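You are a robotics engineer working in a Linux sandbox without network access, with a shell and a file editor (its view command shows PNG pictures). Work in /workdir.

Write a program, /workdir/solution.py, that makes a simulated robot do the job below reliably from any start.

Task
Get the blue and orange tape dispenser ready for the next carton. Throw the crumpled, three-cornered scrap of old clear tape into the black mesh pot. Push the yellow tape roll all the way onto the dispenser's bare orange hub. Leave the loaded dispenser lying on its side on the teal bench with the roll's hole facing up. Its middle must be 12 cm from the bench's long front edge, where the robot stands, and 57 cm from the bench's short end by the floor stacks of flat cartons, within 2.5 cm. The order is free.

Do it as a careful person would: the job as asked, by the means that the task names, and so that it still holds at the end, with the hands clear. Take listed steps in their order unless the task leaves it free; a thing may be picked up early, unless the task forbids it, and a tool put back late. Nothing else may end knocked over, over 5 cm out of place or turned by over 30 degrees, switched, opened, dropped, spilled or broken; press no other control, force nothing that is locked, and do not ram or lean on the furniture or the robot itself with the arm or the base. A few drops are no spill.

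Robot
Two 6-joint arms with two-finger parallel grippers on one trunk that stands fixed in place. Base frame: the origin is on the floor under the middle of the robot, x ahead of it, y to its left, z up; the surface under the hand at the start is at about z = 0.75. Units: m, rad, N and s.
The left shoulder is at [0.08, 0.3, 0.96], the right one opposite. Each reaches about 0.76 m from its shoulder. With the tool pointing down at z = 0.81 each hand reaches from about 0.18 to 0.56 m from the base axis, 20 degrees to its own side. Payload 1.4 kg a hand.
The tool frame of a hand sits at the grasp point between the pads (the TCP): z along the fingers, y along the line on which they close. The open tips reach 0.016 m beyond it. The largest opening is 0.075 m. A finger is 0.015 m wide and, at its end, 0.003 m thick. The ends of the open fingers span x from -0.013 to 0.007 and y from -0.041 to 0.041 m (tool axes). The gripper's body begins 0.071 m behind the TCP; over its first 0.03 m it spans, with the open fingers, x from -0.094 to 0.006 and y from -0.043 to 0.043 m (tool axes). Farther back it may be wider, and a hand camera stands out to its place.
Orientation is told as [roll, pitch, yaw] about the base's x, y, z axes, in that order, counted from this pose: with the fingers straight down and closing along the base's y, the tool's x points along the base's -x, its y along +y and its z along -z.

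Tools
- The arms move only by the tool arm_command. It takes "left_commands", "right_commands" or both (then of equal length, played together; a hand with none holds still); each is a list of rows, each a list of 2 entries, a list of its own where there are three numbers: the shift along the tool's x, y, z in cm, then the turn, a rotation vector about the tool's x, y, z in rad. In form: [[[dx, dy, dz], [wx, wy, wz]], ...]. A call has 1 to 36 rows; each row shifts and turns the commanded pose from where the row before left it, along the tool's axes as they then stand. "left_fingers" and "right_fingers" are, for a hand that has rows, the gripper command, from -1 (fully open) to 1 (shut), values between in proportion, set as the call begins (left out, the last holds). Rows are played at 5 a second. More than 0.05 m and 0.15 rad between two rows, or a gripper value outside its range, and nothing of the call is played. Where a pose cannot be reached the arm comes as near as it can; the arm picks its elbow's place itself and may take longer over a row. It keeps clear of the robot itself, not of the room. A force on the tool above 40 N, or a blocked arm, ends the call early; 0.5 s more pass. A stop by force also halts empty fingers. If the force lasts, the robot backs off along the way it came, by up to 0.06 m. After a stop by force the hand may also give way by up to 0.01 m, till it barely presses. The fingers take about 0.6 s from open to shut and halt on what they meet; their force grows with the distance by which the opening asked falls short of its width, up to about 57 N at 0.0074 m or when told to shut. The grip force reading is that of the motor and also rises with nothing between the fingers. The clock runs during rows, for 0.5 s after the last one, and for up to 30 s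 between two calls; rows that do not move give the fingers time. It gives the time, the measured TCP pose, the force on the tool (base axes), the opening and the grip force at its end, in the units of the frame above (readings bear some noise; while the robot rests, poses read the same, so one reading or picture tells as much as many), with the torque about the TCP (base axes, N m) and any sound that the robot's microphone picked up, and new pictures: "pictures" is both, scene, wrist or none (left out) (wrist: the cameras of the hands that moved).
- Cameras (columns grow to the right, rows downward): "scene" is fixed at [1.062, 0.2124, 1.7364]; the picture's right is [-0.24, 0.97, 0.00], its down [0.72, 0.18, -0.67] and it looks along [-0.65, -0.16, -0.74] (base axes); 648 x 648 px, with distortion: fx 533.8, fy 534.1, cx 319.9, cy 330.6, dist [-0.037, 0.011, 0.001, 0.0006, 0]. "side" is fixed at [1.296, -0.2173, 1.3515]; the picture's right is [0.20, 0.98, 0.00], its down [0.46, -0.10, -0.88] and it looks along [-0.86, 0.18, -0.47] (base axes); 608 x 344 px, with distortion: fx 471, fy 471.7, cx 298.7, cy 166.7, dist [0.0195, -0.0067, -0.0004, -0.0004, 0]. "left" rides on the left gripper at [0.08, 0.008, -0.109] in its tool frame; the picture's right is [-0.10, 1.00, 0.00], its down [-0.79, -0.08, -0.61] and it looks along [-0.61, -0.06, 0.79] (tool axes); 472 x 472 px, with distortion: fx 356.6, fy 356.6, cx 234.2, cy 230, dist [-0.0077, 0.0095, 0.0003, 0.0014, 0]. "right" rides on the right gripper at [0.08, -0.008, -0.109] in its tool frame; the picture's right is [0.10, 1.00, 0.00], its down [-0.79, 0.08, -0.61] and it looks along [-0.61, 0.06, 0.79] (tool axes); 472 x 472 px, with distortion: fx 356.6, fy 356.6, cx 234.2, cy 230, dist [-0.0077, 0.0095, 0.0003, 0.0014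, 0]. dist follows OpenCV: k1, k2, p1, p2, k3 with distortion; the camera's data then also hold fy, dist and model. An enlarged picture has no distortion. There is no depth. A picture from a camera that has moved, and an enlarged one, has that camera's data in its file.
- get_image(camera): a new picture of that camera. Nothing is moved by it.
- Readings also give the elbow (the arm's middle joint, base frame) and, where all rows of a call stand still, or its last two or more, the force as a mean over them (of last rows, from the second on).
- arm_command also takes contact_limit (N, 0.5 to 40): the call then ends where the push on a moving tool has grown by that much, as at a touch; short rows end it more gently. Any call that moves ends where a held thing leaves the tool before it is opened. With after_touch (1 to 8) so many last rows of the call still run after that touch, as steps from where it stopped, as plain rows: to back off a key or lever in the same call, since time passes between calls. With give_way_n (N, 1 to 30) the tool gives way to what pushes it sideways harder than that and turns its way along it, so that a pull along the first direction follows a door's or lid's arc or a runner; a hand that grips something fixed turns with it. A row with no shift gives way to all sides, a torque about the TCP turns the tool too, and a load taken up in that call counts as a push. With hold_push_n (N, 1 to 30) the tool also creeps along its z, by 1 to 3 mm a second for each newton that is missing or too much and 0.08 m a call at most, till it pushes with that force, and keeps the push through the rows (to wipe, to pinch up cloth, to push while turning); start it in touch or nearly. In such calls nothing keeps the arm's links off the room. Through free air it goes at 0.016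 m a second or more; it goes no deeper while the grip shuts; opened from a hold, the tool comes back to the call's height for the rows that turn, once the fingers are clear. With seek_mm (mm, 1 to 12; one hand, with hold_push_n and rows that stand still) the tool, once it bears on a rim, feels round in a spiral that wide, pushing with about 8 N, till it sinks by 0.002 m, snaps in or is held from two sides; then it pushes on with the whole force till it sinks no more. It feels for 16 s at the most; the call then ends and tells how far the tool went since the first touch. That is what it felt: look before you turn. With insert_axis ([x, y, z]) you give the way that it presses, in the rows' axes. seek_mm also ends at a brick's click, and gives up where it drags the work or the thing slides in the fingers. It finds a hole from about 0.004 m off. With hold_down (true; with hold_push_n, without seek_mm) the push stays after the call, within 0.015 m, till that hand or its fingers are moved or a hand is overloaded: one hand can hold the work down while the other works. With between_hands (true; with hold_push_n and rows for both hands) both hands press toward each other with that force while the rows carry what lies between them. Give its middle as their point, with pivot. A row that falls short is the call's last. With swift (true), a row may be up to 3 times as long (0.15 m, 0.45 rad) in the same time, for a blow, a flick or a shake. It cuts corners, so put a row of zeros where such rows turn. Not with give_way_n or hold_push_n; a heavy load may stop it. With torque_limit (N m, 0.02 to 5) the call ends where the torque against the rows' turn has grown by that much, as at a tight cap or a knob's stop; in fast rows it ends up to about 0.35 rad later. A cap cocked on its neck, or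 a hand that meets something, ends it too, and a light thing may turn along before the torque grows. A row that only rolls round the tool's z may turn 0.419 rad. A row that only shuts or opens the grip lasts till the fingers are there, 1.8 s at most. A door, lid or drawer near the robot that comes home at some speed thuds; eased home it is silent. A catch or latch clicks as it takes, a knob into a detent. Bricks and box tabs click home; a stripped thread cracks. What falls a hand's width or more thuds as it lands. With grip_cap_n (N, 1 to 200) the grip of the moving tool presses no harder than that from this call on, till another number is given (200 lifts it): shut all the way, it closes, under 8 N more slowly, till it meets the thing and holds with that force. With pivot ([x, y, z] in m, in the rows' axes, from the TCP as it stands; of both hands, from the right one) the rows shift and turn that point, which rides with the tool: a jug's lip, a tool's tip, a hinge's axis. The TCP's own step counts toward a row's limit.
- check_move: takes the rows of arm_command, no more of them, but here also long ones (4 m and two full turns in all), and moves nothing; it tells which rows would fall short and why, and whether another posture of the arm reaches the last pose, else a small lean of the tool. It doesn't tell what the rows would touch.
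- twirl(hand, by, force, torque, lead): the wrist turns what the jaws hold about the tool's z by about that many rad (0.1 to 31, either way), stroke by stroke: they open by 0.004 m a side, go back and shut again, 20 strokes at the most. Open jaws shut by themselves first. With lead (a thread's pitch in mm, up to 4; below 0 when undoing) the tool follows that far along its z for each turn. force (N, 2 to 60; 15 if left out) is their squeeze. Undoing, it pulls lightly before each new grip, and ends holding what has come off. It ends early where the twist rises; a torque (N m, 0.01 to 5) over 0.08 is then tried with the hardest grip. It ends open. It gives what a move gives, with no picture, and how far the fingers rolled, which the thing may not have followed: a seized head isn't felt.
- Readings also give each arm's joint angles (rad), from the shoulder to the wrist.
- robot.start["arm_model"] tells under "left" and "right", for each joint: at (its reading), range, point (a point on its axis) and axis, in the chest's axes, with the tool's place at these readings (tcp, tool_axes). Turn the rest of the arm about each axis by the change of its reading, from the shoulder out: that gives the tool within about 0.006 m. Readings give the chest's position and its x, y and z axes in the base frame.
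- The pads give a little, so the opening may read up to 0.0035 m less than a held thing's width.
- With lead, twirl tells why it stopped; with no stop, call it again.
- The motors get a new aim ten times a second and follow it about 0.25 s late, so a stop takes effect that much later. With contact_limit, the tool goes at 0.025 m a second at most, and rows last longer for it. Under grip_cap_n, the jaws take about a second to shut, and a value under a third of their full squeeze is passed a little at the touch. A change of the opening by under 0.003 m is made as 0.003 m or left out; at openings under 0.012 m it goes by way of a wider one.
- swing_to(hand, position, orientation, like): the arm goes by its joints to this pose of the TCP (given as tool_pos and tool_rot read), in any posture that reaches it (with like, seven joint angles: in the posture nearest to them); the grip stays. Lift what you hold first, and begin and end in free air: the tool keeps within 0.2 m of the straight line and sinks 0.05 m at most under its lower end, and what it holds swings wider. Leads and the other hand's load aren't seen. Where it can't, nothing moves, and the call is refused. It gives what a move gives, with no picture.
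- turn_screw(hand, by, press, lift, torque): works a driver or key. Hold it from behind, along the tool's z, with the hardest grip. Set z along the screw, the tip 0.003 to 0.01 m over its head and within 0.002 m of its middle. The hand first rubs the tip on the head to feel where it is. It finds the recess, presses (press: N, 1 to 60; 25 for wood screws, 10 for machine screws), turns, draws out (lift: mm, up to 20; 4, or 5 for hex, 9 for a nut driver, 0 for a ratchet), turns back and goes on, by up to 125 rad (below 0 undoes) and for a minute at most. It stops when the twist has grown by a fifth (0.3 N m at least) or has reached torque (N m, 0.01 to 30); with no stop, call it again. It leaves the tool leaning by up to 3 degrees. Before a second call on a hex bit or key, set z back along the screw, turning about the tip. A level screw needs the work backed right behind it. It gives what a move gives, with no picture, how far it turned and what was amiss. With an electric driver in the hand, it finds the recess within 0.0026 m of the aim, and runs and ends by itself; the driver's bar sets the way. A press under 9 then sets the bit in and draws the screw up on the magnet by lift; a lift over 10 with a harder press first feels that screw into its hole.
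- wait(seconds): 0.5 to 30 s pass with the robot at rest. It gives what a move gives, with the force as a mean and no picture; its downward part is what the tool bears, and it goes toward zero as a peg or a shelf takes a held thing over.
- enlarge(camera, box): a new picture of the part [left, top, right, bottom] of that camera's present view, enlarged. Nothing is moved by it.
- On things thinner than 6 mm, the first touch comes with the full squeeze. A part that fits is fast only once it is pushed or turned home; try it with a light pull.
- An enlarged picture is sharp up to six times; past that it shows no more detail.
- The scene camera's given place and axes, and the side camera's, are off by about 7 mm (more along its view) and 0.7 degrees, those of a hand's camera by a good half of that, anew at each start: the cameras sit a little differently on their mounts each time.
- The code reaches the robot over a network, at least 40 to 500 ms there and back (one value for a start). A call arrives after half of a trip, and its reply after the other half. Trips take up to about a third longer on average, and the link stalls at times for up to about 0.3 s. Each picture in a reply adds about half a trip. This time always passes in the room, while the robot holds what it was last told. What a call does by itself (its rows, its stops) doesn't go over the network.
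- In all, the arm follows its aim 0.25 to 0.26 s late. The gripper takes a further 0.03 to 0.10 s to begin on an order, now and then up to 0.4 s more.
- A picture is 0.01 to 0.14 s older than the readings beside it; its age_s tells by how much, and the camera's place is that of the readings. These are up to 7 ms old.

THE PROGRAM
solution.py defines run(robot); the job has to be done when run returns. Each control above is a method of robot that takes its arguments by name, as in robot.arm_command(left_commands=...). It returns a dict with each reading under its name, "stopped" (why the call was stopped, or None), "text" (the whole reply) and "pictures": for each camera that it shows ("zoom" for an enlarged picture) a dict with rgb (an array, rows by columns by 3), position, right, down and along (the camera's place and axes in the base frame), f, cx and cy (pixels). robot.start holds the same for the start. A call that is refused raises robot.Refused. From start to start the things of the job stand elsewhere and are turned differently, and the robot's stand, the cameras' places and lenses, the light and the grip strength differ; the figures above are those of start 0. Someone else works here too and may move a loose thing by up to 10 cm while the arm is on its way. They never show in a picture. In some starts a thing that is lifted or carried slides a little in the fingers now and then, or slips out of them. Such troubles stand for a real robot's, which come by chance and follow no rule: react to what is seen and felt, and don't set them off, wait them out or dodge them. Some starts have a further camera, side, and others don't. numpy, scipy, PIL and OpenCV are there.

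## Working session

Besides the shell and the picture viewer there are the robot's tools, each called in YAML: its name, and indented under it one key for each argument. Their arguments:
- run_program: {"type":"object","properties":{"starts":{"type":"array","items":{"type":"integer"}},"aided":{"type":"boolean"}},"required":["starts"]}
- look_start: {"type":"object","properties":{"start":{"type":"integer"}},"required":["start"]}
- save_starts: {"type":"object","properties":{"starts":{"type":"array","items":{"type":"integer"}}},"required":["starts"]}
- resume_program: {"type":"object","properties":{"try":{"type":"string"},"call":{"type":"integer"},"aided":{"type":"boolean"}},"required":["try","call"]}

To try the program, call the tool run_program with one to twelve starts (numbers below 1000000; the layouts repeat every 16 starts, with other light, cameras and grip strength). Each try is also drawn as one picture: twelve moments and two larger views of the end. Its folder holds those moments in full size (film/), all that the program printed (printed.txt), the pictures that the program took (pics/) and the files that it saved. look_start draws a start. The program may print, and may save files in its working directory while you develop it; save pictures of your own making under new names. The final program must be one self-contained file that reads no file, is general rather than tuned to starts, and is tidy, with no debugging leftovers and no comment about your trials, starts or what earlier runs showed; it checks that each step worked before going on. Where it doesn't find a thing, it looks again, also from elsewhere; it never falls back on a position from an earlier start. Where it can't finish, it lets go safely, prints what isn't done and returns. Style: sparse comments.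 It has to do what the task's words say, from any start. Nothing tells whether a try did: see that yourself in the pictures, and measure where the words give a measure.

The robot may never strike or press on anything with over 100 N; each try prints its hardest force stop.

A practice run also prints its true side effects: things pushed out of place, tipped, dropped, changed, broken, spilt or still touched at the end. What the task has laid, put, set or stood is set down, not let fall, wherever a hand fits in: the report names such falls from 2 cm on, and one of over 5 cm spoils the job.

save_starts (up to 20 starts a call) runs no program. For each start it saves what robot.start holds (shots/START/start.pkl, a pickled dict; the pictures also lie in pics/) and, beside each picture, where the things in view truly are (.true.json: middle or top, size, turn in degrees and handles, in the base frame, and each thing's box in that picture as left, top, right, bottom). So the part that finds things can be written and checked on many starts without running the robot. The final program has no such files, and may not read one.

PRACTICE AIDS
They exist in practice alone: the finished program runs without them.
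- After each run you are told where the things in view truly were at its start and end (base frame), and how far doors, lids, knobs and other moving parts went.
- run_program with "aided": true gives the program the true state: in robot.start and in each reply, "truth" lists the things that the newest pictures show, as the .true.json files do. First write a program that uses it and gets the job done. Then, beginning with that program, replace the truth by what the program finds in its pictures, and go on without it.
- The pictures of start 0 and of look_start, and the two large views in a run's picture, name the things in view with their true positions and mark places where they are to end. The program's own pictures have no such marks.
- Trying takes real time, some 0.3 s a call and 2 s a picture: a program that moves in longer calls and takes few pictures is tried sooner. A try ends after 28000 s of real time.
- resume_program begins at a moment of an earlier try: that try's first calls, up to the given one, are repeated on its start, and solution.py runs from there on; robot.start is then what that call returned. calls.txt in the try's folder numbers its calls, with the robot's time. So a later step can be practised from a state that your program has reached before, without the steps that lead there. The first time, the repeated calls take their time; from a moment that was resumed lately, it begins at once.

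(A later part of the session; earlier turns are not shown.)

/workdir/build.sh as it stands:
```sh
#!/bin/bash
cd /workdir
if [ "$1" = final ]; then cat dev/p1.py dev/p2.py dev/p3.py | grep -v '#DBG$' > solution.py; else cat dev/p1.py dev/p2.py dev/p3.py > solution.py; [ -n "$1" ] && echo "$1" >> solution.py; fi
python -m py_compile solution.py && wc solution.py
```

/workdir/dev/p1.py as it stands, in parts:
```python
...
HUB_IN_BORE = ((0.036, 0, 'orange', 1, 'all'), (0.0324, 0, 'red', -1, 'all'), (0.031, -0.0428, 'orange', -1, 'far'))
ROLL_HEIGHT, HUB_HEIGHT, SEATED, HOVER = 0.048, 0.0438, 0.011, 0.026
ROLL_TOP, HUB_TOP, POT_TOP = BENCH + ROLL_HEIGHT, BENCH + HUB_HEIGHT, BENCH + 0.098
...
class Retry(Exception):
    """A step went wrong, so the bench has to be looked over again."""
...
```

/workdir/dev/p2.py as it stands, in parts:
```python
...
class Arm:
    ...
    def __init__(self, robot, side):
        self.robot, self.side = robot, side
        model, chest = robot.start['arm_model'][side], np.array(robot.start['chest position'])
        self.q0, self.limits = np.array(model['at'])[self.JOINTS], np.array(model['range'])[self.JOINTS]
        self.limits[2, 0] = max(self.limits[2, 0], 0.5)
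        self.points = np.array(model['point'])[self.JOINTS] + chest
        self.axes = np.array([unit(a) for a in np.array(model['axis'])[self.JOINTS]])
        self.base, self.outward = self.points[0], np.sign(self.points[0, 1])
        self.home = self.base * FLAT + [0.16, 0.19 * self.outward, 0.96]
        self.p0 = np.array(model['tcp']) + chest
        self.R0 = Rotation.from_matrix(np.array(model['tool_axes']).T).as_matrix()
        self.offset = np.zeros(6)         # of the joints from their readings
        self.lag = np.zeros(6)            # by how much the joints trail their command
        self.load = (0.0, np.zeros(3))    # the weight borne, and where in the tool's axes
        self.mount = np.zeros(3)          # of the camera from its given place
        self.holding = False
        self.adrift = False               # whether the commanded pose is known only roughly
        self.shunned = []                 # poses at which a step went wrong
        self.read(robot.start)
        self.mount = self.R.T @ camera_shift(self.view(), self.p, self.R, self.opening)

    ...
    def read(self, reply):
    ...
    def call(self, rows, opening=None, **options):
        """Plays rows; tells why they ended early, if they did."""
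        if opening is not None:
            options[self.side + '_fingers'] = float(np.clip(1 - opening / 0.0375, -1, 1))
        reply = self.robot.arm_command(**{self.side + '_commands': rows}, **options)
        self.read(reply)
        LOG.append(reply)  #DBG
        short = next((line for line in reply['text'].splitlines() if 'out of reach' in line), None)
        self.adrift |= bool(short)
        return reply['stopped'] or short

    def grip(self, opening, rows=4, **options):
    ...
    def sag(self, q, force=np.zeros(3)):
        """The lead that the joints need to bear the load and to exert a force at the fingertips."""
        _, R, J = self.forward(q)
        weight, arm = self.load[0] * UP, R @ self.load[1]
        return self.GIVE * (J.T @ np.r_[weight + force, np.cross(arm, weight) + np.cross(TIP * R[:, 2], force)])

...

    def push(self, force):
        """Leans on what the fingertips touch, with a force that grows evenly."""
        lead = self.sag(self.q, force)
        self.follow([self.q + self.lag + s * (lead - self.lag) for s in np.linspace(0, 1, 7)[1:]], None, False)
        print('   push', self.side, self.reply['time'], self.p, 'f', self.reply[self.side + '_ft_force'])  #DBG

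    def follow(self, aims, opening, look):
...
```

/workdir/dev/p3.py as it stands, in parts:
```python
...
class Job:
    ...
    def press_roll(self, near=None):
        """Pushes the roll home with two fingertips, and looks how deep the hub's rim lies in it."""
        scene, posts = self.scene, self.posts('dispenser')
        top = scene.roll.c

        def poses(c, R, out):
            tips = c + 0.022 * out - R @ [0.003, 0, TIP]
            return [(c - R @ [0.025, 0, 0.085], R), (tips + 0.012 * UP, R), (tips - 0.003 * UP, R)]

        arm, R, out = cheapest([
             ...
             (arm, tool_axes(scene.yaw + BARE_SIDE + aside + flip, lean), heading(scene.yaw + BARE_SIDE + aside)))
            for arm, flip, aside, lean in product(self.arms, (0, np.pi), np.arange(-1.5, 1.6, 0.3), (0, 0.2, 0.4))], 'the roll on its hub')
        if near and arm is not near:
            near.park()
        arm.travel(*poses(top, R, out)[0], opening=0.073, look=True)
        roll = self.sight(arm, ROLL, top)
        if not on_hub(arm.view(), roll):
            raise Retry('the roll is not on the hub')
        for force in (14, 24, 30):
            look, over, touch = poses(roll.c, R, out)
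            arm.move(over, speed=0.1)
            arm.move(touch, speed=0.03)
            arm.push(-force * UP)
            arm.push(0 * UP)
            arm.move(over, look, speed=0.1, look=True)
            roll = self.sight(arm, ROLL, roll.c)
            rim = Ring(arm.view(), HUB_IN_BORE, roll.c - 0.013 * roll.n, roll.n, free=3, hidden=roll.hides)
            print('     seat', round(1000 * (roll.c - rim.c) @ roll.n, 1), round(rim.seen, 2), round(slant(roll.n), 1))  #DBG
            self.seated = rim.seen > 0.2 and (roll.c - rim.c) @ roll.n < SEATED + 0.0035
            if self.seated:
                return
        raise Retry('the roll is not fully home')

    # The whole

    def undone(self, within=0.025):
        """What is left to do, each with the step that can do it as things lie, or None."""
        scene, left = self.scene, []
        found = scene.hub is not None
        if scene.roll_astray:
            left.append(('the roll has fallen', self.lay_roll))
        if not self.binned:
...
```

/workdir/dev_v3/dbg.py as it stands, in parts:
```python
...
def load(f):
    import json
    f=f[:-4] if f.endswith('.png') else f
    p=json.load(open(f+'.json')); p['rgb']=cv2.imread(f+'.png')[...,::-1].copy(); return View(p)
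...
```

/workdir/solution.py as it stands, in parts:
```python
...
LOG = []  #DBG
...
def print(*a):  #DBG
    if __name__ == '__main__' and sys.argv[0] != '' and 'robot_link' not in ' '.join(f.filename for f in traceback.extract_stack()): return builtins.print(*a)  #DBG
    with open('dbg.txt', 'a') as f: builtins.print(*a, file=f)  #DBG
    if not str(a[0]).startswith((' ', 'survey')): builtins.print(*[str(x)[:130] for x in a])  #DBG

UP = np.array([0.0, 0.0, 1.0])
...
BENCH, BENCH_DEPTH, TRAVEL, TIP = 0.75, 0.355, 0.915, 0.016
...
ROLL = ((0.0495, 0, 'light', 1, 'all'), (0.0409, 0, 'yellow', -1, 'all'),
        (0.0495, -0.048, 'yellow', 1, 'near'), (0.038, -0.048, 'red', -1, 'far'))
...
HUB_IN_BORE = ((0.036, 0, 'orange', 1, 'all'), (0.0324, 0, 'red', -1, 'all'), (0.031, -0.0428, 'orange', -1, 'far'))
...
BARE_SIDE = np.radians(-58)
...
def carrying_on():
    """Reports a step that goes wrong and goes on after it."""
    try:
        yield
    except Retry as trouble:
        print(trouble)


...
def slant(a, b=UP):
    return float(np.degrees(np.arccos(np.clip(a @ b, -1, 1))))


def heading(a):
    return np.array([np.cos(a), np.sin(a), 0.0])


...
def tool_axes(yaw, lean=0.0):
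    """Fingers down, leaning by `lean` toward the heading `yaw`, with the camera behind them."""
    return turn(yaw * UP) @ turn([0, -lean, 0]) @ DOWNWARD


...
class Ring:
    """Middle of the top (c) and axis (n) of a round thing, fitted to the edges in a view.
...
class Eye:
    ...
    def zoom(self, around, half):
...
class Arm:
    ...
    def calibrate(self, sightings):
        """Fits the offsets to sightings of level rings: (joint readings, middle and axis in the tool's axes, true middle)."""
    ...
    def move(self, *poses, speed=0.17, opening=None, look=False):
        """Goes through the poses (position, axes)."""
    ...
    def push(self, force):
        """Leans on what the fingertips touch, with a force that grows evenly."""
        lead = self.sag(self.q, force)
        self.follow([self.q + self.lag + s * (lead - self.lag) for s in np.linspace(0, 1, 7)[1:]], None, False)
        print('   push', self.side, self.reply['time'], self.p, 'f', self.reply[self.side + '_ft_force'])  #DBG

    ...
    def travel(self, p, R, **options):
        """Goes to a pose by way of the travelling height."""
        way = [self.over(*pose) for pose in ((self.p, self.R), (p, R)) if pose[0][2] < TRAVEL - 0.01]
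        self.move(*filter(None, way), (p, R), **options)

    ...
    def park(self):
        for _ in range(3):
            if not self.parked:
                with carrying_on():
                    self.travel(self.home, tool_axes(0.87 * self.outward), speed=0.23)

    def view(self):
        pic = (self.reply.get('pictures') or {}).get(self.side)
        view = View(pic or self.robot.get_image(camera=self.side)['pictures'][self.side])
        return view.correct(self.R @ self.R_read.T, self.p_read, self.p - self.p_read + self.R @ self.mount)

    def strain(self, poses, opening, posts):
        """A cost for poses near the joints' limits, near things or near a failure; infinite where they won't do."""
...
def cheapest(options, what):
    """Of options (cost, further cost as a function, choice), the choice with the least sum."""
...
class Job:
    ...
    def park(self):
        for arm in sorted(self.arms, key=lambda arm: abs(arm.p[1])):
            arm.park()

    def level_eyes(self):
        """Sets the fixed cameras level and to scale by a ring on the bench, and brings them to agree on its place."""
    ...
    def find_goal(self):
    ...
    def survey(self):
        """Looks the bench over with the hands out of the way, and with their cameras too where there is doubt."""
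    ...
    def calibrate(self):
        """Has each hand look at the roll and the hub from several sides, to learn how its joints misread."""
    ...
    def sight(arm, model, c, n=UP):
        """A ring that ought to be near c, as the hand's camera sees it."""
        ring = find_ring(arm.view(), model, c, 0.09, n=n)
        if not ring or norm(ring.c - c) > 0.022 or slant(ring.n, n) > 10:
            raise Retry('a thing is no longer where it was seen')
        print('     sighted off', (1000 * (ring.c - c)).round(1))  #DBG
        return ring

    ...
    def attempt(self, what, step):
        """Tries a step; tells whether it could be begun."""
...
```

```bash
cd /workdir && for d in runs/018* runs/021*; do echo $d $(grep -h " seat " $d/dbg.txt) $(python -c "
import pickle,sys
print([r['heard'] for r in pickle.load(open('$d/log.pkl','rb')) if r.get('heard')=='snap'])") $(grep -h "left behind" $d/dbg.txt | tail -1); done
cat > dev/e9.py <<'E'

class Exp(Job):
    def true(self, arm, tag):
        r = arm.reply
        T = {t['name']: t for t in r.get('truth') or [] if 'centre' in t}
        print(' TRUTH', tag, {k: T[k] for k in ('new tape roll', 'tape hub') if k in T})

    def press_roll(self, near=None):
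        scene, posts = self.scene, self.posts('dispenser')
        top = scene.roll.c

        def poses(c, R, out):
            tips = c + 0.022 * out - R @ [0.003, 0, TIP]
            return [(c - R @ [0.025, 0, 0.085], R), (tips + 0.012 * UP, R), (tips - 0.003 * UP, R)]

        arm, R, out = cheapest([
            (3 * (arm is not (near or self.left)) + 2 * lean + abs(aside), lambda arm, R, out: arm.strain(poses(top, R, out), 0.073, posts),
             (arm, tool_axes(scene.yaw + BARE_SIDE + aside + flip, lean), heading(scene.yaw + BARE_SIDE + aside)))
            for arm, flip, aside, lean in product(self.arms, (0, np.pi), np.arange(-1.5, 1.6, 0.3), (0, 0.2, 0.4))], 'the roll on its hub')
        arm.travel(*poses(top, R, out)[0], opening=0.073, look=True)
        roll = self.sight(arm, ROLL, top)
        for force in (0, 7, 14, 20, 26, 32, 38):
            look, over, touch = poses(roll.c, R, out)
            n = len(LOG); f = None
            if force:
              with carrying_on():
                arm.move(over, speed=0.1)
                arm.move(touch, speed=0.03)
                arm.push(-force * UP); f = arm.reply[arm.side + '_ft_force'][2]
                arm.push(0 * UP)
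              arm.move(over, look, speed=0.1, look=True)
            roll = self.sight(arm, ROLL, roll.c)
            rim = Ring(arm.view(), HUB_IN_BORE, roll.c - 0.013 * roll.n, roll.n, free=3, hidden=roll.hides)
            print('PRESS', force, f, 'seat', round(1000 * (roll.c - rim.c) @ roll.n, 1), 'tilt', round(slant(roll.n), 1), [r['heard'] for r in LOG[n:] if 'heard' in r], [t['centre'][2] for t in arm.reply.get('truth') or [] if t['name'] == 'new tape roll'])
            self.true(arm, force)
            self.eyes[0].zoom(roll.c - [0, 0.03, 0.02], 0.07)
        self.seated = True

    def work(self):
        self.park(); self.level_eyes(); self.find_goal(); self.survey(); self.calibrate()
        self.attempt('a', self.place_dispenser); self.survey()
        self.attempt('b', self.load_roll); self.survey()
Job = Exp
E
./build.sh && cat dev/e9.py >> solution.py
```

```text
runs/018_start200 seat 12.5 0.62 0.3 [] left behind [ -0.4 -0.2 -13.4]
runs/018_start201 seat 12.5 0.55 0.3 [] left behind [ 1.2 -2.6 -10.9]
runs/018_start202 seat 12.5 0.55 0.5 [] left behind [ 0.8 -4.2 -8.8]
runs/018_start203 seat 11.0 0.55 1.3 ['snap'] left behind [ 1.2 -1.5 -11.4]
runs/018_start204 seat 12.6 0.57 0.6 [] left behind [ -1. -0.1 -11.2]
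runs/018_start205 []
runs/018_start206 seat 12.4 0.53 0.6 [] left behind [-1. -5.1 -9.6]
runs/018_start207 seat 12.6 0.58 0.5 [] left behind [-0. -0.8 -9.3]
runs/018_start208 seat 12.3 0.57 0.5 [] left behind [ 0.8 -3.1 -8.1]
runs/018_start209 seat 12.7 0.55 0.4 [] left behind [ 1.2 -0.7 -12.4]
runs/018_start210 seat 12.3 0.58 0.1 [] left behind [ 0.1 -0.3 -6.4]
runs/018_start211 seat 13.5 0.54 0.6 [] left behind [ -0.4 0.5 -10.4]
runs/021_start212 seat 12.5 0.59 0.2 [] left behind [ 0.4 -2.4 -13.3]
runs/021_start213 seat 12.5 0.59 0.4 [] left behind [-1.6 -2.7 -9.8]
runs/021_start214 seat 12.9 0.61 0.5 [] left behind [ 1.1 -2.6 -9. ]
runs/021_start215 seat 11.7 0.66 0.7 ['snap'] left behind [ 0.5 -4.3 -10.8]
runs/021_start216 seat 12.9 0.5 0.8 [] left behind [ 0.6 0.5 -0.3]
runs/021_start217 seat 12.6 0.55 0.6 [] left behind [-0.4 -0.7 -7.3]
runs/021_start218 seat 11.2 0.64 0.5 ['snap'] left behind [ 1.1 -0.5 -9.5]
runs/021_start219 seat 11.2 0.65 0.4 ['snap'] left behind [-0.2 -2.4 -9.5]
runs/021_start220 seat 11.5 0.58 0.3 ['snap'] left behind [ 0.5 0.5 -12.1]
runs/021_start221 seat 12.5 0.52 0.6 [] left behind [ 0.3 -0.5 -7.9]
runs/021_start222 seat 12.6 0.49 1.0 [] left behind [ -0.5 -7.2 -12.8]
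runs/021_start223 seat 12.2 0.5 0.5 [] left behind [ 0.5 -0.4 -6.6]
 1415  9306 70933 solution.py
```

run_program:
  starts: [212,214,216,219,222]
  aided: true

```text
start 212: the program ran to its end; ended at 162 s after 78 calls; force stops 0; side effects: none; picture: runs/022_start212/film.png
truly, at the start (base frame, m): crumpled tape scrap middle [0.306, 0.021, 0.755], turned 15.0 degrees; pen pot top [0.485, -0.169, 0.754], turned -56.0 degrees; tape hub middle [0.443, 0.049, 0.773], turned to -0.1 degrees (shut 0.0, open 360.0); tape dispenser middle [0.454, 0.024, 0.78], turned 118.0 degrees; teal bench mat top [0.43, 0.12, 0.75], turned -90.0 degrees; new tape roll middle [0.45, 0.2, 0.774], turned -90.0 degrees; pen pot middle [0.485, -0.169, 0.799], turned -56.0 degrees; marker pen middle [0.5, 0.45, 0.759], turned -90.0 degrees; sleeve offcut middle [0.605, -0.36, 0.751], turned -90.0 degrees; sleeve offcut middle [0.632, -0.298, 0.75], turned -89.0 degrees; sleeve offcut middle [0.63, -0.289, 0.747], turned -90.0 degrees; sleeve offcut middle [0.635, -0.246, 0.747], turned -90.0 degrees; sleeve offcut middle [0.649, -0.345, 0.747], turned -90.0 degrees; tape brake middle [0.402, 0.027, 0.78], turned to -0.0 degrees (shut 0.0, open 7.0); sleeve offcut middle [0.671, -0.244, 0.747], turned -90.0 degrees; pressure roller middle [0.509, -0.004, 0.78], turned to 0.0 degrees (shut 0.0, open 360.0)
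truly, at the end (base frame, m): crumpled tape scrap middle [0.306, 0.021, 0.755], turned 15.0 degrees; pen pot top [0.485, -0.169, 0.754], turned -56.0 degrees; tape hub middle [0.442, 0.048, 0.773], turned to 5.5 degrees (shut 0.0, open 360.0); tape dispenser middle [0.453, 0.023, 0.78], turned 119.0 degrees; teal bench mat top [0.43, 0.12, 0.75], turned -90.0 degrees; marker pen middle [0.5, 0.45, 0.759], turned -90.0 degrees; pen pot middle [0.485, -0.169, 0.799], turned -56.0 degrees; sleeve snippet middle [0.608, 0.536, 0.751], turned -90.0 degrees; sleeve offcut middle [0.605, -0.36, 0.751], turned -90.0 degrees
truly, parts that move: tape hub turns from 0 (shut) to 360 (open) degrees: -0.1 at the start, -0.5 to 5.5 on the way, 5.5 at the end; tape brake turns from 0 (shut) to 7 (open) degrees: -0 at the start, -0 to -0 on the way, -0 at the end; pressure roller turns from 0 (shut) to 360 (open) degrees: 0 at the start, 0 to 0.1 on the way, 0.1 at the end
STEP place_dispenser
there is no clear way to the dispenser's place
STEP load_roll
PRESS 0 None seat 12.5 tilt 0.4 [] [0.781]
PRESS 7 6.9 seat 12.5 tilt 0.2 [] [0.781]
PRESS 14 14.1 seat 11.5 tilt 0.2 ['snap'] [0.78]
PRESS 20 20.1 seat 11.4 tilt 0.3 [] [0.78]
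PRESS 26 23.9 seat 11.3 tilt 0.3 [] [0.78]
PRESS 32 27.8 seat 11.4 tilt 0.2 [] [0.78]
PRESS 38 33.8 seat 11.4 tilt 0.3 [] [0.78]
Not done: the scrap is not seen in the pot; the dispenser is not on its place

start 214: the program ran to its end; ended at 156 s after 89 calls; force stops 0; side effects: none; picture: runs/022_start214/film.png
truly, at the start (base frame, m): crumpled tape scrap middle [0.368, -0.251, 0.755], turned -49.0 degrees; pen pot top [0.522, -0.236, 0.754], turned -142.0 degrees; tape hub middle [0.437, -0.03, 0.773], turned to -0.1 degrees (shut 0.0, open 360.0); tape dispenser middle [0.448, -0.055, 0.78], turned 118.0 degrees; teal bench mat top [0.43, 0.02, 0.75], turned -90.0 degrees; pen pot middle [0.522, -0.236, 0.799], turned -142.0 degrees; marker pen middle [0.5, 0.35, 0.759], turned -90.0 degrees; new tape roll middle [0.45, 0.1, 0.774], turned -90.0 degrees; pressure roller middle [0.503, -0.083, 0.78], turned to 0.0 degrees (shut 0.0, open 360.0); tape brake middle [0.396, -0.052, 0.78], turned to -0.0 degrees (shut 0.0, open 7.0); sleeve offcut middle [0.635, -0.346, 0.747], turned -90.0 degrees; sleeve offcut middle [0.63, -0.389, 0.747], turned -90.0 degrees; sleeve offcut middle [0.632, -0.398, 0.75], turned -89.0 degrees; sleeve offcut middle [0.605, -0.46, 0.751], turned -90.0 degrees; sleeve offcut middle [0.671, -0.344, 0.747], turned -90.0 degrees; sleeve offcut middle [0.663, -0.206, 0.745], turned -90.0 degrees
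truly, at the end (base frame, m): crumpled tape scrap middle [0.368, -0.251, 0.755], turned -49.0 degrees; pen pot top [0.522, -0.236, 0.754], turned -142.0 degrees; tape hub middle [0.355, -0.022, 0.773], turned to -12.2 degrees (shut 0.0, open 360.0); tape dispenser middle [0.368, -0.046, 0.78], turned 121.0 degrees; teal bench mat top [0.43, 0.02, 0.75], turned -90.0 degrees; marker pen middle [0.5, 0.35, 0.759], turned -90.0 degrees; pen pot middle [0.522, -0.236, 0.799], turned -142.0 degrees; sleeve offcut middle [0.605, -0.46, 0.751], turned -90.0 degrees
truly, parts that move: tape hub turns from 0 (shut) to 360 (open) degrees: -0.1 at the start, -12.6 to 3 on the way, -12.2 at the end; pressure roller turns from 0 (shut) to 360 (open) degrees: 0 at the start, -0.2 to 0 on the way, -0.2 at the end; tape brake turns from 0 (shut) to 7 (open) degrees: -0 at the start, -0 to -0 on the way, -0 at the end
STEP place_dispenser
STEP load_roll
PRESS 0 None seat 12.7 tilt 1.2 [] [0.781]
PRESS 7 5.9 seat 12.6 tilt 1.5 [] [0.781]
PRESS 14 12.5 seat 12.2 tilt 1.4 [] [0.781]
PRESS 20 17.6 seat 11.2 tilt 1.1 ['snap'] [0.78]
PRESS 26 23.2 seat 11.5 tilt 1.2 [] [0.78]
PRESS 32 28.5 seat 11.3 tilt 1.1 [] [0.78]
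PRESS 38 34.6 seat 11.3 tilt 1.2 [] [0.78]
Not done: the scrap is not seen in the pot

start 216: the program ran to its end; ended at 185 s after 88 calls; force stops 0; side effects: none; picture: runs/022_start216/film.png
truly, at the start (base frame, m): crumpled tape scrap middle [0.289, -0.009, 0.755], turned 146.0 degrees; pen pot top [0.457, -0.248, 0.754], turned 166.0 degrees; tape hub middle [0.514, 0.028, 0.773], turned to -0.1 degrees (shut 0.0, open 360.0); tape dispenser middle [0.525, 0.003, 0.78], turned 118.0 degrees; teal bench mat top [0.43, 0.12, 0.75], turned -90.0 degrees; pen pot middle [0.457, -0.248, 0.799], turned 166.0 degrees; new tape roll middle [0.45, 0.2, 0.774], turned -90.0 degrees; marker pen middle [0.5, 0.45, 0.759], turned -90.0 degrees; sleeve offcut middle [0.605, -0.36, 0.751], turned -90.0 degrees; sleeve offcut middle [0.632, -0.298, 0.75], turned -89.0 degrees; sleeve offcut middle [0.63, -0.289, 0.747], turned -90.0 degrees; sleeve offcut middle [0.635, -0.246, 0.747], turned -90.0 degrees; sleeve offcut middle [0.649, -0.345, 0.747], turned -90.0 degrees; sleeve offcut middle [0.671, -0.244, 0.747], turned -90.0 degrees; tape brake middle [0.473, 0.006, 0.78], turned to -0.0 degrees (shut 0.0, open 7.0); sleeve snippet middle [0.608, 0.536, 0.751], turned -90.0 degrees
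truly, at the end (base frame, m): crumpled tape scrap middle [0.289, -0.009, 0.755], turned 146.0 degrees; pen pot top [0.457, -0.248, 0.754], turned 166.0 degrees; tape hub middle [0.358, 0.084, 0.773], turned to -3.3 degrees (shut 0.0, open 360.0); tape dispenser middle [0.37, 0.06, 0.78], turned 121.0 degrees; teal bench mat top [0.43, 0.12, 0.75], turned -90.0 degrees; marker pen middle [0.5, 0.45, 0.759], turned -90.0 degrees; pen pot middle [0.457, -0.248, 0.799], turned 166.0 degrees
truly, parts that move: tape hub turns from 0 (shut) to 360 (open) degrees: -0.1 at the start, -3.6 to -0.1 on the way, -3.3 at the end; tape brake turns from 0 (shut) to 7 (open) degrees: -0 at the start, -0 to -0 on the way, -0 at the end; pressure roller turns from 0 (shut) to 360 (open) degrees: 0 at the start, 0 to 0.1 on the way, 0 at the end
STEP place_dispenser
STEP load_roll
PRESS 0 None seat 12.9 tilt 1.0 [] [0.781]
PRESS 7 5.9 seat 12.8 tilt 0.8 [] [0.781]
PRESS 14 12.2 seat 12.7 tilt 0.8 [] [0.781]
PRESS 20 18.1 seat 11.6 tilt 1.0 ['snap'] [0.78]
PRESS 26 24.0 seat 11.5 tilt 0.7 [] [0.78]
PRESS 32 28.2 seat 12.2 tilt 1.0 [] [0.78]
PRESS 38 34.3 seat 11.7 tilt 1.0 [] [0.78]
Not done: the scrap is not seen in the pot

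start 219: the program ran to its end; ended at 156 s after 88 calls; force stops 0; side effects: none; picture: runs/022_start219/film.png
truly, at the start (base frame, m): crumpled tape scrap middle [0.439, -0.148, 0.755], turned 91.0 degrees; pen pot top [0.461, -0.241, 0.754], turned 83.0 degrees; tape hub middle [0.488, 0.002, 0.773], turned to -0.1 degrees (shut 0.0, open 360.0); tape dispenser middle [0.499, -0.023, 0.78], turned 118.0 degrees; teal bench mat top [0.48, 0.07, 0.75], turned -90.0 degrees; pen pot middle [0.461, -0.241, 0.799], turned 83.0 degrees; new tape roll middle [0.5, 0.15, 0.774], turned -90.0 degrees; marker pen middle [0.55, 0.4, 0.759], turned -90.0 degrees; tape brake middle [0.447, -0.02, 0.78], turned to -0.0 degrees (shut 0.0, open 7.0); sleeve offcut middle [0.655, -0.41, 0.751], turned -90.0 degrees; pressure roller middle [0.554, -0.051, 0.78], turned to 0.0 degrees (shut 0.0, open 360.0); sleeve offcut middle [0.68, -0.339, 0.747], turned -90.0 degrees; sleeve offcut middle [0.682, -0.348, 0.75], turned -89.0 degrees; sleeve offcut middle [0.685, -0.296, 0.747], turned -90.0 degrees; sleeve offcut middle [0.699, -0.395, 0.747], turned -90.0 degrees; sleeve snippet middle [0.658, 0.486, 0.751], turned -90.0 degrees
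truly, at the end (base frame, m): crumpled tape scrap middle [0.439, -0.148, 0.755], turned 91.0 degrees; pen pot top [0.461, -0.241, 0.754], turned 83.0 degrees; tape hub middle [0.407, 0.034, 0.773], turned to 7.3 degrees (shut 0.0, open 360.0); tape dispenser middle [0.419, 0.01, 0.78], turned 121.0 degrees; teal bench mat top [0.48, 0.07, 0.75], turned -90.0 degrees; pen pot middle [0.461, -0.241, 0.799], turned 83.0 degrees; marker pen middle [0.55, 0.4, 0.759], turned -90.0 degrees
truly, parts that move: tape hub turns from 0 (shut) to 360 (open) degrees: -0.1 at the start, -0.1 to 9.3 on the way, 7.3 at the end; tape brake turns from 0 (shut) to 7 (open) degrees: -0 at the start, -0 to -0 on the way, -0 at the end; pressure roller turns from 0 (shut) to 360 (open) degrees: 0 at the start, 0 to 0.2 on the way, 0.2 at the end
STEP place_dispenser
STEP load_roll
PRESS 0 None seat 12.7 tilt 0.4 [] [0.781]
PRESS 7 7.6 seat 12.5 tilt 0.5 [] [0.781]
PRESS 14 11.6 seat 12.4 tilt 0.6 [] [0.781]
PRESS 20 16.6 seat 11.5 tilt 0.7 ['snap'] [0.78]
PRESS 26 23.5 seat 11.4 tilt 0.6 [] [0.78]
PRESS 32 27.1 seat 11.3 tilt 0.5 [] [0.78]
PRESS 38 32.7 seat 11.3 tilt 0.7 [] [0.78]
Not done: the scrap is not seen in the pot

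start 222: the program ran to its end; ended at 174 s after 87 calls; force stops 0; side effects: none; picture: runs/022_start222/film.png
truly, at the start (base frame, m): crumpled tape scrap middle [0.363, -0.192, 0.755], turned 142.0 degrees; pen pot top [0.488, -0.255, 0.754], turned 111.0 degrees; tape hub middle [0.504, 0.073, 0.773], turned to -0.1 degrees (shut 0.0, open 360.0); tape dispenser middle [0.515, 0.048, 0.78], turned 118.0 degrees; teal bench mat top [0.43, 0.12, 0.75], turned -90.0 degrees; pen pot middle [0.488, -0.255, 0.799], turned 111.0 degrees; new tape roll middle [0.45, 0.2, 0.774], turned -90.0 degrees; marker pen middle [0.5, 0.45, 0.759], turned -90.0 degrees; sleeve offcut middle [0.605, -0.36, 0.751], turned -90.0 degrees; sleeve offcut middle [0.632, -0.298, 0.75], turned -89.0 degrees; sleeve offcut middle [0.63, -0.289, 0.747], turned -90.0 degrees; tape brake middle [0.463, 0.051, 0.78], turned to -0.0 degrees (shut 0.0, open 7.0); sleeve offcut middle [0.635, -0.246, 0.747], turned -90.0 degrees; sleeve offcut middle [0.649, -0.345, 0.747], turned -90.0 degrees; sleeve offcut middle [0.671, -0.244, 0.747], turned -90.0 degrees; sleeve snippet middle [0.608, 0.536, 0.751], turned -90.0 degrees
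truly, at the end (base frame, m): crumpled tape scrap middle [0.363, -0.192, 0.755], turned 142.0 degrees; pen pot top [0.488, -0.255, 0.754], turned 111.0 degrees; tape hub middle [0.355, 0.073, 0.773], turned to 13.2 degrees (shut 0.0, open 360.0); tape dispenser middle [0.365, 0.048, 0.78], turned 117.0 degrees; teal bench mat top [0.43, 0.12, 0.75], turned -90.0 degrees; marker pen middle [0.5, 0.45, 0.759], turned -90.0 degrees; pen pot middle [0.488, -0.255, 0.799], turned 111.0 degrees; sleeve snippet middle [0.608, 0.536, 0.751], turned -90.0 degrees
truly, parts that move: tape hub turns from 0 (shut) to 360 (open) degrees: -0.1 at the start, -0.1 to 14.5 on the way, 13.2 at the end; tape brake turns from 0 (shut) to 7 (open) degrees: -0 at the start, -0 to -0 on the way, -0 at the end; pressure roller turns from 0 (shut) to 360 (open) degrees: 0 at the start, -0.1 to 0.1 on the way, -0 at the end
STEP place_dispenser
STEP load_roll
PRESS 0 None seat 12.8 tilt 1.5 [] [0.781]
PRESS 7 7.3 seat 12.6 tilt 0.9 [] [0.781]
PRESS 14 13.1 seat 11.4 tilt 1.0 ['snap'] [0.78]
PRESS 20 19.2 seat 11.3 tilt 1.1 [] [0.78]
PRESS 26 23.5 seat 11.4 tilt 1.0 [] [0.78]
PRESS 32 27.6 seat 11.2 tilt 1.0 [] [0.78]
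PRESS 38 33.3 seat 11.2 tilt 1.0 [] [0.78]
Not done: the scrap is not seen in the pot
```

```bash
cd /workdir && python - <<'E'
def sub(f, a, b, n=1):
    s=open(f).read(); assert s.count(a)==n, (f, a, s.count(a)); open(f,'w').write(s.replace(a,b))
def between(f, a, b, new):
    s=open(f).read(); i=s.index(a); j=s.index(b,i); open(f,'w').write(s[:i]+new+s[j:])
P1,P2,P3='dev/p1.py','dev/p2.py','dev/p3.py'
sub(P1,"ROLL_HEIGHT, HUB_HEIGHT, SEATED, HOVER = 0.048, 0.0438, 0.011, 0.026","ROLL_HEIGHT, HUB_HEIGHT, HOVER = 0.048, 0.0438, 0.026\nSEATED = 0.0113    # of the roll's top over the hub's, once it has snapped home")
sub(P2,"        self.shunned = []   ","        self.heard_snap = False\n        self.shunned = []   ")
sub(P2,"        self.adrift |= bool(short)\n","        self.adrift |= bool(short)\n        self.heard_snap |= 'snap' in str(reply.get('heard'))\n")
sub(P2,'''    def push(self, force):
        """Leans on what the fingertips touch, with a force that grows evenly."""
        lead = self.sag(self.q, force)
        self.follow([self.q + self.lag + s * (lead - self.lag) for s in np.linspace(0, 1, 7)[1:]], None, False)
''','''    def push(self, force, rows=6):
        """Leans on what the fingertips touch, with a force that grows evenly."""
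        lead = self.sag(self.q, force)
        self.follow(self.q + np.linspace(self.lag, lead, rows + 1)[1:], None, False)
''')
between(P3,"        for force in (14, 24, 30):","    # The whole",'''        arm.heard_snap = False
        for force in (22, 28, 34):
            look, over, touch = poses(roll.c, R, out)
            arm.move(over, speed=0.1)
            with carrying_on():
                arm.move(touch, speed=0.03)
                arm.push(-force * UP, rows=14)
                arm.push(0 * UP)
            self.seated = arm.heard_snap
            arm.move(over, look, speed=0.1, look=True)
            roll = self.sight(arm, ROLL, roll.c)
            rim = Ring(arm.view(), HUB_IN_BORE, roll.c - SEATED * roll.n, roll.n, free=3, hidden=roll.hides)
            proud = (roll.c - rim.c) @ roll.n - SEATED if rim.seen > 0.2 else np.inf
            print('     seat', round(1000 * (proud + SEATED), 1), round(rim.seen, 2), round(slant(roll.n), 1), force, 'snap' * arm.heard_snap)  #DBG
            if arm.heard_snap:
                return
        self.seated = proud < 0.0007
        if not self.seated:
            raise Retry('the roll is not fully home')

''')
sub(P3,'''"""Pushes the roll home with two fingertips, and looks how deep the hub's rim lies in it."""''','''"""Pushes the roll with two fingertips till it snaps home; if nothing is heard, its height over the hub tells."""''')
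E
./build.sh; sed -n '/def press_roll/,/# The whole/p' dev/p3.py
```

```text
 1423  9343 71310 solution.py
    def press_roll(self, near=None):
        """Pushes the roll with two fingertips till it snaps home; if nothing is heard, its height over the hub tells."""
        scene, posts = self.scene, self.posts('dispenser')
        top = scene.roll.c

        def poses(c, R, out):
            tips = c + 0.022 * out - R @ [0.003, 0, TIP]
            return [(c - R @ [0.025, 0, 0.085], R), (tips + 0.012 * UP, R), (tips - 0.003 * UP, R)]

        arm, R, out = cheapest([
            (3 * (arm is not (near or self.left)) + 2 * lean + abs(aside), lambda arm, R, out: arm.strain(poses(top, R, out), 0.073, posts),
             (arm, tool_axes(scene.yaw + BARE_SIDE + aside + flip, lean), heading(scene.yaw + BARE_SIDE + aside)))
            for arm, flip, aside, lean in product(self.arms, (0, np.pi), np.arange(-1.5, 1.6, 0.3), (0, 0.2, 0.4))], 'the roll on its hub')
        if near and arm is not near:
            near.park()
        arm.travel(*poses(top, R, out)[0], opening=0.073, look=True)
        roll = self.sight(arm, ROLL, top)
        if not on_hub(arm.view(), roll):
            raise Retry('the roll is not on the hub')
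        arm.heard_snap = False
        for force in (22, 28, 34):
            look, over, touch = poses(roll.c, R, out)
            arm.move(over, speed=0.1)
            with carrying_on():
                arm.move(touch, speed=0.03)
                arm.push(-force * UP, rows=14)
                arm.push(0 * UP)
            self.seated = arm.heard_snap
            arm.move(over, look, speed=0.1, look=True)
            roll = self.sight(arm, ROLL, roll.c)
            rim = Ring(arm.view(), HUB_IN_BORE, roll.c - SEATED * roll.n, roll.n, free=3, hidden=roll.hides)
            proud = (roll.c - rim.c) @ roll.n - SEATED if rim.seen > 0.2 else np.inf
            print('     seat', round(1000 * (proud + SEATED), 1), round(rim.seen, 2), round(slant(roll.n), 1), force, 'snap' * arm.heard_snap)  #DBG
            if arm.heard_snap:
                return
        self.seated = proud < 0.0007
        if not self.seated:
            raise Retry('the roll is not fully home')

    # The whole
```

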